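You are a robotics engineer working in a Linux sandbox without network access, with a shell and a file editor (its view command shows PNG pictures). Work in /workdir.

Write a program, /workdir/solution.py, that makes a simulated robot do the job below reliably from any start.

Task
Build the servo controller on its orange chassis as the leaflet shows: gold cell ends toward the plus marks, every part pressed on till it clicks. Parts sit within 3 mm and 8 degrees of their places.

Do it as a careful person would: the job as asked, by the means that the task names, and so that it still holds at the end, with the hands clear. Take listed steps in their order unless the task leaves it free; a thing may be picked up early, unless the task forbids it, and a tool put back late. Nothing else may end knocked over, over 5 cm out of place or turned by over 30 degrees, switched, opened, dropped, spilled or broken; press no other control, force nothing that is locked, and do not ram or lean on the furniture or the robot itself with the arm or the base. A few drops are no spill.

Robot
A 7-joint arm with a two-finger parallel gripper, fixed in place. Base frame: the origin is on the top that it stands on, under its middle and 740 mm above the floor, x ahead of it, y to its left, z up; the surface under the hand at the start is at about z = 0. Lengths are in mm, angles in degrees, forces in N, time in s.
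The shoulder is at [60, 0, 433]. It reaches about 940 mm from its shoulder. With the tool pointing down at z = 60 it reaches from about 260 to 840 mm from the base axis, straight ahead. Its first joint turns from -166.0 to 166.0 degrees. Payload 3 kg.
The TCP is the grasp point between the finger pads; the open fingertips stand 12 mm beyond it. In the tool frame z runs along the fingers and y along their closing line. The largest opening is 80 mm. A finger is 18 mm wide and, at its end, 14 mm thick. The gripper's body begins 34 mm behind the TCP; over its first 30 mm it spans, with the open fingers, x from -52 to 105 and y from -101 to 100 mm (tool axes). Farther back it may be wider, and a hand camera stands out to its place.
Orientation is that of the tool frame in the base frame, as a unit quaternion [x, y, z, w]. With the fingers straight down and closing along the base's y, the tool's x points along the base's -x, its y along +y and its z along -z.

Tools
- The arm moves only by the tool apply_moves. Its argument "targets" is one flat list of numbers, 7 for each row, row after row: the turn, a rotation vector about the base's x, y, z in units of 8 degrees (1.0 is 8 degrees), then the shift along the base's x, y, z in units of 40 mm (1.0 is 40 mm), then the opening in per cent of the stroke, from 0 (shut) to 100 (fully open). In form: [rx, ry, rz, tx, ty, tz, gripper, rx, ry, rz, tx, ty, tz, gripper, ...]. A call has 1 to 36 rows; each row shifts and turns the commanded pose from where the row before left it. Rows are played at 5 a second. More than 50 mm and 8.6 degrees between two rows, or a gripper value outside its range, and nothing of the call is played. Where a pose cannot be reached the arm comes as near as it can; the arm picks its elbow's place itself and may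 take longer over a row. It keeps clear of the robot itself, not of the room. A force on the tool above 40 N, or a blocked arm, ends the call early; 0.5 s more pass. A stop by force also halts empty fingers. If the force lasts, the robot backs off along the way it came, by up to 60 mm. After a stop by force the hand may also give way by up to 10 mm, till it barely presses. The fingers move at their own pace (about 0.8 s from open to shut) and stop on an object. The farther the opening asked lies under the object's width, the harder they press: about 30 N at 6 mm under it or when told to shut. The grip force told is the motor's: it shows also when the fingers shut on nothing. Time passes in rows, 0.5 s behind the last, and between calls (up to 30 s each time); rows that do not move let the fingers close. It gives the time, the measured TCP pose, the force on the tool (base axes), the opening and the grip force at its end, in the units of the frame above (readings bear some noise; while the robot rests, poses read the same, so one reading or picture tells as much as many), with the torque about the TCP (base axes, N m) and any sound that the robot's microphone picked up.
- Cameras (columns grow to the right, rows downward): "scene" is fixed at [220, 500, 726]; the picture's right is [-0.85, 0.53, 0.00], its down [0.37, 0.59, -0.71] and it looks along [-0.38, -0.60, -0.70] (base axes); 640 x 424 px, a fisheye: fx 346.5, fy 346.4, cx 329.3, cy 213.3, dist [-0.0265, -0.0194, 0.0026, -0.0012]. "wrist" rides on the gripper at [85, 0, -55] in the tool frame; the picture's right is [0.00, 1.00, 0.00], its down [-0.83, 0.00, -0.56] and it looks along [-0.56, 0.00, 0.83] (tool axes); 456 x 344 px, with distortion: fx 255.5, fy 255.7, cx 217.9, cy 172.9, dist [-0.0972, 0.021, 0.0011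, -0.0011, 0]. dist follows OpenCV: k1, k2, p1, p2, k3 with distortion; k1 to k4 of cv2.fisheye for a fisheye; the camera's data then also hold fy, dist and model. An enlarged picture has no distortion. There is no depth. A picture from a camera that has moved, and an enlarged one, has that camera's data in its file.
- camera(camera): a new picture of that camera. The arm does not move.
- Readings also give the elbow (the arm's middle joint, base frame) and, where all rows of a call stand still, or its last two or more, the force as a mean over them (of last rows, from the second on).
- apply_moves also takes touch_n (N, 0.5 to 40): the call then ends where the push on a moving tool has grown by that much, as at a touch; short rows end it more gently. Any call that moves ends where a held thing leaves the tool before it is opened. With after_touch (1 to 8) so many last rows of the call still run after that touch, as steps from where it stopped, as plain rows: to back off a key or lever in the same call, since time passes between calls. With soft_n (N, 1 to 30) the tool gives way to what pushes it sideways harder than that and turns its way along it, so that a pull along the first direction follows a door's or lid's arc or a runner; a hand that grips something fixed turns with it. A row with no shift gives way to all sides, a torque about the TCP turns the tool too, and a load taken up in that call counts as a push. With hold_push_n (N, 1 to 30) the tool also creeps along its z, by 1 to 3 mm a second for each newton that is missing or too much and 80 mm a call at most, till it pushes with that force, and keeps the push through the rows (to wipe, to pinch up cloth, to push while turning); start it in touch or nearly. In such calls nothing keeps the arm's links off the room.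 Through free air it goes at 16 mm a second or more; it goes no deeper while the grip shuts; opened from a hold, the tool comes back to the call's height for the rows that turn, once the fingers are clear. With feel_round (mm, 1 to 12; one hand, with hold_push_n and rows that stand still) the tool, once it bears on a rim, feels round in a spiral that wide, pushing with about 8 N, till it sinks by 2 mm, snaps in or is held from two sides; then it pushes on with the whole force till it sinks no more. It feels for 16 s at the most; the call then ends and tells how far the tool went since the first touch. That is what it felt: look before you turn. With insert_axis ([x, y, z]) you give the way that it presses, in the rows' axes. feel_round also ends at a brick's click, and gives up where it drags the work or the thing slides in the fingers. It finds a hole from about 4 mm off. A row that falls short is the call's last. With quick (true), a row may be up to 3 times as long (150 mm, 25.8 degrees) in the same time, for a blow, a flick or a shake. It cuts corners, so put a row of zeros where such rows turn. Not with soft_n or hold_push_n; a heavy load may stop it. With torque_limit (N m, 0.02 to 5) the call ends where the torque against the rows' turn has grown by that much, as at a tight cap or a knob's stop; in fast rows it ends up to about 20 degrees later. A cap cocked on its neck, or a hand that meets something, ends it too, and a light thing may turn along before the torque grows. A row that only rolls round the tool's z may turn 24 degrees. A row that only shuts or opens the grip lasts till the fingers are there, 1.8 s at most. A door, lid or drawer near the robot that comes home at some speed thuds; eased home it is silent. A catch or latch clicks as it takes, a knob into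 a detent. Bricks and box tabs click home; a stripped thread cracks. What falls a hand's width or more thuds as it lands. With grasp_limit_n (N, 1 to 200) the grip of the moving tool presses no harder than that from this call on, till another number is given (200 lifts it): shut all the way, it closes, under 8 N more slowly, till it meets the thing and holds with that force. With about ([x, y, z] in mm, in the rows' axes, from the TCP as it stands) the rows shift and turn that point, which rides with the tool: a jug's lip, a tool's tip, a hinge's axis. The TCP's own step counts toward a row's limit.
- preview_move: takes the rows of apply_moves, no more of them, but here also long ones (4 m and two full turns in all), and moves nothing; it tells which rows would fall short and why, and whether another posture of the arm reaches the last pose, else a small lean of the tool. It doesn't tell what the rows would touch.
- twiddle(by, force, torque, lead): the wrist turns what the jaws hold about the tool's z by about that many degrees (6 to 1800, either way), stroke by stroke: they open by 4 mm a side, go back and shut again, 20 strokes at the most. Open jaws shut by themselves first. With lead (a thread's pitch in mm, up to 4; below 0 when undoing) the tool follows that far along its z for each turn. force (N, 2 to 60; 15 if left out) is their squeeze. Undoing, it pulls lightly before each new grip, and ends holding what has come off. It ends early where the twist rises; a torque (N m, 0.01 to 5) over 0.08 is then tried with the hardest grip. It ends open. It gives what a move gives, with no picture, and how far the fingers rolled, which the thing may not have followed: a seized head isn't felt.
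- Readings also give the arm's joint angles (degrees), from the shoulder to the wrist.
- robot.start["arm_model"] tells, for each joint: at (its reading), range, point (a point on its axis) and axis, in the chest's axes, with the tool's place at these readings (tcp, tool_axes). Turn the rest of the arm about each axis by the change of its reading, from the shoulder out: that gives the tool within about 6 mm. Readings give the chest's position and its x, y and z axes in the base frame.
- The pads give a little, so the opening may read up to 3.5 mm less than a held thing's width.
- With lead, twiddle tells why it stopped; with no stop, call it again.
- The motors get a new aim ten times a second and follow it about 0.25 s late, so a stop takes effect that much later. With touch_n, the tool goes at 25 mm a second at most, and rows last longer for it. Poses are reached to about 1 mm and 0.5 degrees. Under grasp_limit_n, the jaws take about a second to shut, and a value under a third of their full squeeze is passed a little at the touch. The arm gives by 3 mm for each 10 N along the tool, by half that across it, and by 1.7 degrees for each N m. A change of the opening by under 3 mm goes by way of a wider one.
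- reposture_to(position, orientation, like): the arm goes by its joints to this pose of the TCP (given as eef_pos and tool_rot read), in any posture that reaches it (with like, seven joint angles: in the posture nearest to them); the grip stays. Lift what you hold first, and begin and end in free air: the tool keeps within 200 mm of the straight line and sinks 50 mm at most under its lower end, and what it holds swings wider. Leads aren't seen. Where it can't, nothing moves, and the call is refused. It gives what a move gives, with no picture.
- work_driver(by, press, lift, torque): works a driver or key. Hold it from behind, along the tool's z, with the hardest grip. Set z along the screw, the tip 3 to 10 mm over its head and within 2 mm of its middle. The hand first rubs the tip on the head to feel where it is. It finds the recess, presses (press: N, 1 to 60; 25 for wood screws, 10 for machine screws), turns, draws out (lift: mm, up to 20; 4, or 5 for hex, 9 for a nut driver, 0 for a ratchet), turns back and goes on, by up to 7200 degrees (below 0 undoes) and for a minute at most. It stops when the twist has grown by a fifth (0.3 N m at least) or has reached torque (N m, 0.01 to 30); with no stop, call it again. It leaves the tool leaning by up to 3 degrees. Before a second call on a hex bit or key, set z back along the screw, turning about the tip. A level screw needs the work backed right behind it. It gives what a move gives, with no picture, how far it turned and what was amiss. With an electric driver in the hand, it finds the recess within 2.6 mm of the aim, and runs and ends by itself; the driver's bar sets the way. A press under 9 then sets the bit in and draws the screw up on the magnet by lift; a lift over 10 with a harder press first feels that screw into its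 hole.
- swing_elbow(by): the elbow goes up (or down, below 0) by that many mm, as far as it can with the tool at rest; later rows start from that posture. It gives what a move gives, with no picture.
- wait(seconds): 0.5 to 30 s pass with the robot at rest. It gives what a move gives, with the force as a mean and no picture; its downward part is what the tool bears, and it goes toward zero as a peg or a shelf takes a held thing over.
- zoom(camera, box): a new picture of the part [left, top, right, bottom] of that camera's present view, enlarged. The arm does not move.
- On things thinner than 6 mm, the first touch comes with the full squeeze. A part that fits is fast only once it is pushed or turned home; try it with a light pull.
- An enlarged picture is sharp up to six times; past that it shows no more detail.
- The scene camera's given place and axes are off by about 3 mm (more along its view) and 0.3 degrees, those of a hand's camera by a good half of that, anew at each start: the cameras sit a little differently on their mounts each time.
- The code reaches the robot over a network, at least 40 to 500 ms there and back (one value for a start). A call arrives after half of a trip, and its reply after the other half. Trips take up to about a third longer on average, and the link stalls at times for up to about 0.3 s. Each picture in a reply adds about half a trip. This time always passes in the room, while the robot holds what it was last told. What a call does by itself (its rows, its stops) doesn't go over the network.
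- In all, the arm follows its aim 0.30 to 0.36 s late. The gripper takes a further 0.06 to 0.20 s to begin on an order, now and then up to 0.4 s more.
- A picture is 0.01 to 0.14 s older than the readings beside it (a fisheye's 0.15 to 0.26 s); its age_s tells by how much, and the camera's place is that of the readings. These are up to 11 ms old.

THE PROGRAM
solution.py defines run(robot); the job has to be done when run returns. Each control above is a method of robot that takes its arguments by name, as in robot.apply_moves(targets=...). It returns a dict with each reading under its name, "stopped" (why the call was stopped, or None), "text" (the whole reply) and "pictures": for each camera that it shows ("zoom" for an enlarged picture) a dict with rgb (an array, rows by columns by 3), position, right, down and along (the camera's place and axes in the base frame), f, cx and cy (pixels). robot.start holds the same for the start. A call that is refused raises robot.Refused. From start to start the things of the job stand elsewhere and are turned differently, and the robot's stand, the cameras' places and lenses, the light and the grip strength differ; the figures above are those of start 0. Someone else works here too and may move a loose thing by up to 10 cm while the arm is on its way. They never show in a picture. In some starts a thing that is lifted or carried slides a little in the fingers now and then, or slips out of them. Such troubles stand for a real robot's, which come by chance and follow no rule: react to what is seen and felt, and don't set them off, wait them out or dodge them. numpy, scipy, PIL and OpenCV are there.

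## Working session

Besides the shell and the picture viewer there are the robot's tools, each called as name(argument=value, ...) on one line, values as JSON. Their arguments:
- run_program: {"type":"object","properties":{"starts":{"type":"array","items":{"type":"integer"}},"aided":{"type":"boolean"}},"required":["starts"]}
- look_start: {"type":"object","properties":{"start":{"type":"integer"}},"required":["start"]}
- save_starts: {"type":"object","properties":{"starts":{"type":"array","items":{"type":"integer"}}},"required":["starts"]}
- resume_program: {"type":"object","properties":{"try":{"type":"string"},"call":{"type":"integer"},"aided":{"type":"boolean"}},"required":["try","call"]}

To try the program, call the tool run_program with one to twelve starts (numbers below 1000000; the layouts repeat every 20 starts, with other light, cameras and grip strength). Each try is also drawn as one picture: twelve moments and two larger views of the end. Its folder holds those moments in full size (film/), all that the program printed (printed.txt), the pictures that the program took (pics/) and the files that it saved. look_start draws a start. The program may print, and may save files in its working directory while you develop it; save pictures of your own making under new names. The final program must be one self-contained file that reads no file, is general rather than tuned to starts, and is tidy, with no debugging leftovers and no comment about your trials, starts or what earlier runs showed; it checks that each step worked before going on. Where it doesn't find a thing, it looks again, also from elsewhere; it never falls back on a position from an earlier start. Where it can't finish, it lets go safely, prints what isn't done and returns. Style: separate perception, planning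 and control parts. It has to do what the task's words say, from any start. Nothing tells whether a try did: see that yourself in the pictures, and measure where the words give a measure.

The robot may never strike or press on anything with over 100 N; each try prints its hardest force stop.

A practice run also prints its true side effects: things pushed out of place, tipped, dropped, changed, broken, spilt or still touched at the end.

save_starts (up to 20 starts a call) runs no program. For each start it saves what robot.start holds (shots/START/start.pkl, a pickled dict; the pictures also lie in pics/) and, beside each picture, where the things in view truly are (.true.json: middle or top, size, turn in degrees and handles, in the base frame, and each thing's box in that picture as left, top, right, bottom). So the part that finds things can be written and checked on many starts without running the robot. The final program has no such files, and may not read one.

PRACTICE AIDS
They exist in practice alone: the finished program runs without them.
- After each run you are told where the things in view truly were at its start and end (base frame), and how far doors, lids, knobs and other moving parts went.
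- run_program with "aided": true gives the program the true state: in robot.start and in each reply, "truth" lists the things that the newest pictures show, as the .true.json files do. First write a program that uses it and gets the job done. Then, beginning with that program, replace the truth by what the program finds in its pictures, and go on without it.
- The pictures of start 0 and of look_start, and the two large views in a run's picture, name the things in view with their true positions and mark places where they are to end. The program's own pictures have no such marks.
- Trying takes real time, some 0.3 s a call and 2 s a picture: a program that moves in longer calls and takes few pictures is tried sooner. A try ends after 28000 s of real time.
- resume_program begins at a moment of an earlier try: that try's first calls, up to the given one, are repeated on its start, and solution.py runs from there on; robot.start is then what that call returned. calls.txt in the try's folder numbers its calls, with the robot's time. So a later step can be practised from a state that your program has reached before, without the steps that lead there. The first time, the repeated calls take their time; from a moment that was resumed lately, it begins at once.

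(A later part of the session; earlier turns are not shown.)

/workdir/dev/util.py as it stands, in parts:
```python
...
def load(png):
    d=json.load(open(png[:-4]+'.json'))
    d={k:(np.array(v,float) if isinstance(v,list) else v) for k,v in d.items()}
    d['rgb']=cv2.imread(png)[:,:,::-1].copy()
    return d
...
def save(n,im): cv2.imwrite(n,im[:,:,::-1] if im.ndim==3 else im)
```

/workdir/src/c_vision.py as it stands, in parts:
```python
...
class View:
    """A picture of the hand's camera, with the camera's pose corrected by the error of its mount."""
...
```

run_program(starts=[0], aided=true)

```text
start 0: the program crashed; ended at 417 s after 271 calls; force stops 0; side effects: none; picture: runs/014_start0/film.png
truly, at the start (base frame, mm): main board middle [319.0, 287.0, 26.0], turned -163.0 degrees; display module middle [423.0, 185.0, 9.0], turned 52.0 degrees; driver module middle [398.0, 69.0, 11.0], turned -120.0 degrees; relay middle [172.0, 147.0, 11.0], turned -2.0 degrees; fuse middle [424.0, 128.0, 10.0], turned 91.0 degrees; terminal block middle [243.0, 151.0, 10.0], turned 152.0 degrees; lithium cell middle [397.0, 7.0, 9.0], turned -137.0 degrees; lithium cell middle [374.0, -137.0, 9.0], turned 117.0 degrees; controller hood middle [369.0, -402.0, 29.0], turned 153.0 degrees; servo controller leaflet middle [586.0, -50.0, 133.0], turned -90.0 degrees; cell rest middle [195.0, -230.0, 7.0], turned -90.0 degrees
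truly, at the end (base frame, mm): main board middle [294.0, -50.0, 49.0], turned -90.0 degrees; display module middle [294.0, 10.0, 42.0], turned 90.0 degrees; driver module middle [398.0, 69.0, 11.0], turned -120.0 degrees; relay middle [172.0, 147.0, 11.0], turned -2.0 degrees; fuse middle [424.0, 128.0, 10.0], turned 91.0 degrees; terminal block middle [243.0, 151.0, 10.0], turned 152.0 degrees; buzzer middle [340.0, -200.0, 9.0], turned -177.0 degrees; lithium cell middle [397.0, 7.0, 9.0], turned -137.0 degrees; lithium cell middle [374.0, -137.0, 9.0], turned 117.0 degrees; controller hood middle [369.0, -402.0, 29.0], turned 153.0 degrees; knob middle [131.0, -354.0, 9.0], turned 161.0 degrees; cell rest middle [195.0, -230.0, 7.0], turned -90.0 degrees
truly, parts that move: lower arm link turns from -20 (shut) to 40 (open) degrees: 25 at the start, 25 to 25 on the way, 25 at the end; arm turret turns from -135 (shut) to 45 (open) degrees: -90 at the start, -90 to -90 on the way, -90 at the end; forearm link turns from -30 (shut) to 45 (open) degrees: 25 at the start, 25 to 25 on the way, 25 at the end
0.  0.3] [ 0.   0.  -0.2] 0.73
[141] display module 245
[143]  hover 0.9 40 43 [   8.   33.    6.  132. -146.   -7.  -72.]
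[143]   off [0.7 0.1 0. ] [ 0.  0. -0.]
[145]   z [-0.1 -0.1 -0.4] 0.01
[147]  hover 0.02 34 43 [   8.   33.    6.  132. -145.   -7.  -73.]
The display module is not where it was.
[155]   seek display module [(0.64, array([485.7, 200.4,   0. ])), (0.45, array([284.6, 445.4,   0. ])), (0.41, array([393.7,  52.6,   0. ]))]
[163]   seek display module [(0.82, array([484.6, 202. ,   0. ])), (0.59, array([283.2, 448. ,   0. ])), (0.49, array([283.4, 383.2,   0. ]))]
[163]  fetch to [380. 224.] lean 15
[165]  hover 0.89 22 41.00000000000006 [ 61.  35. -27. 142.  -2.   5.  86.]
[165]   off [-0.7 -0.1  0. ] [ 0.   0.  -0.1]
[167]   z [ 0.3  0.1 -0.1] 0.88
[169]   shut 25.0 [-0.6 -0.  -0. ] [ 0.6 -0.3  0. ] [ 0.   0.  -0.1] 0.77
[171]   hold 25.0 [-0.5  0.   0.3] [0.5 0.5 0. ] 0.82
[171]     None stopped in row 10: the force on the tool changed by as much as was asked; the commanded po
[173]  hover 0.82 20 43 [ 33.  25.   0. 153.  -8.   2.  -3.]
[173]   off [1.  0.3 0. ] [ 0.  0. -0.]
[175]   z [ 0.3 -0.1 -0.2] 0.76
[177]   shut 27.0 [0.1 0.  0.2] [ 0.3 -0.4  0. ] [ 0.   0.  -0.4] 0.75
[177]  seat 12 [   3.   17.  -18.  161. -119.   -6.   15.]
[179]   hold 27.0 [-1.8 -0.   1.2] [ 1. -0.  0.] 0.68
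[181]   hold 27.0 [ 4.4  0.  -2.8] [-4.2  0.  -0. ] 0.55
[181]     snap stopped in row 12: the force on the tool changed by as much as was asked; the commanded po
[181]   touch [-0.4 -0.1  1.3] [0.3 0.5 1.3] True
[183]   sits [-0.3  0.3  1.6] [ 0.   0.  -0.3] 0.79
[183] driver module 262
[184]   seek driver module []
[185]   seek driver module []
[187]   seek driver module [(0.77, array([399.6,  68.5,   0. ]))]
The driver module: there is no room to take it
Traceback (most recent call last):
  File "solution.py", line 1443, in run
    fitter.fit(part)
    ~~~~~~~~~~^^^^^^
  File "solution.py", line 1304, in fit
    self.fetch(part)
    ~~~~~~~~~~^^^^^^
  File "solution.py", line 1375, in fetch
    pick, put = plan_fetch(part, bench, arm.posture)
                ~~~~~~~~~~^^^^^^^^^^^^^^^^^^^^^^^^^^
  File "solution.py", line 1067, in plan_fetch
    raise Trouble('there is no room to take it')
<run_path>.Trouble: there is no room to take it
```

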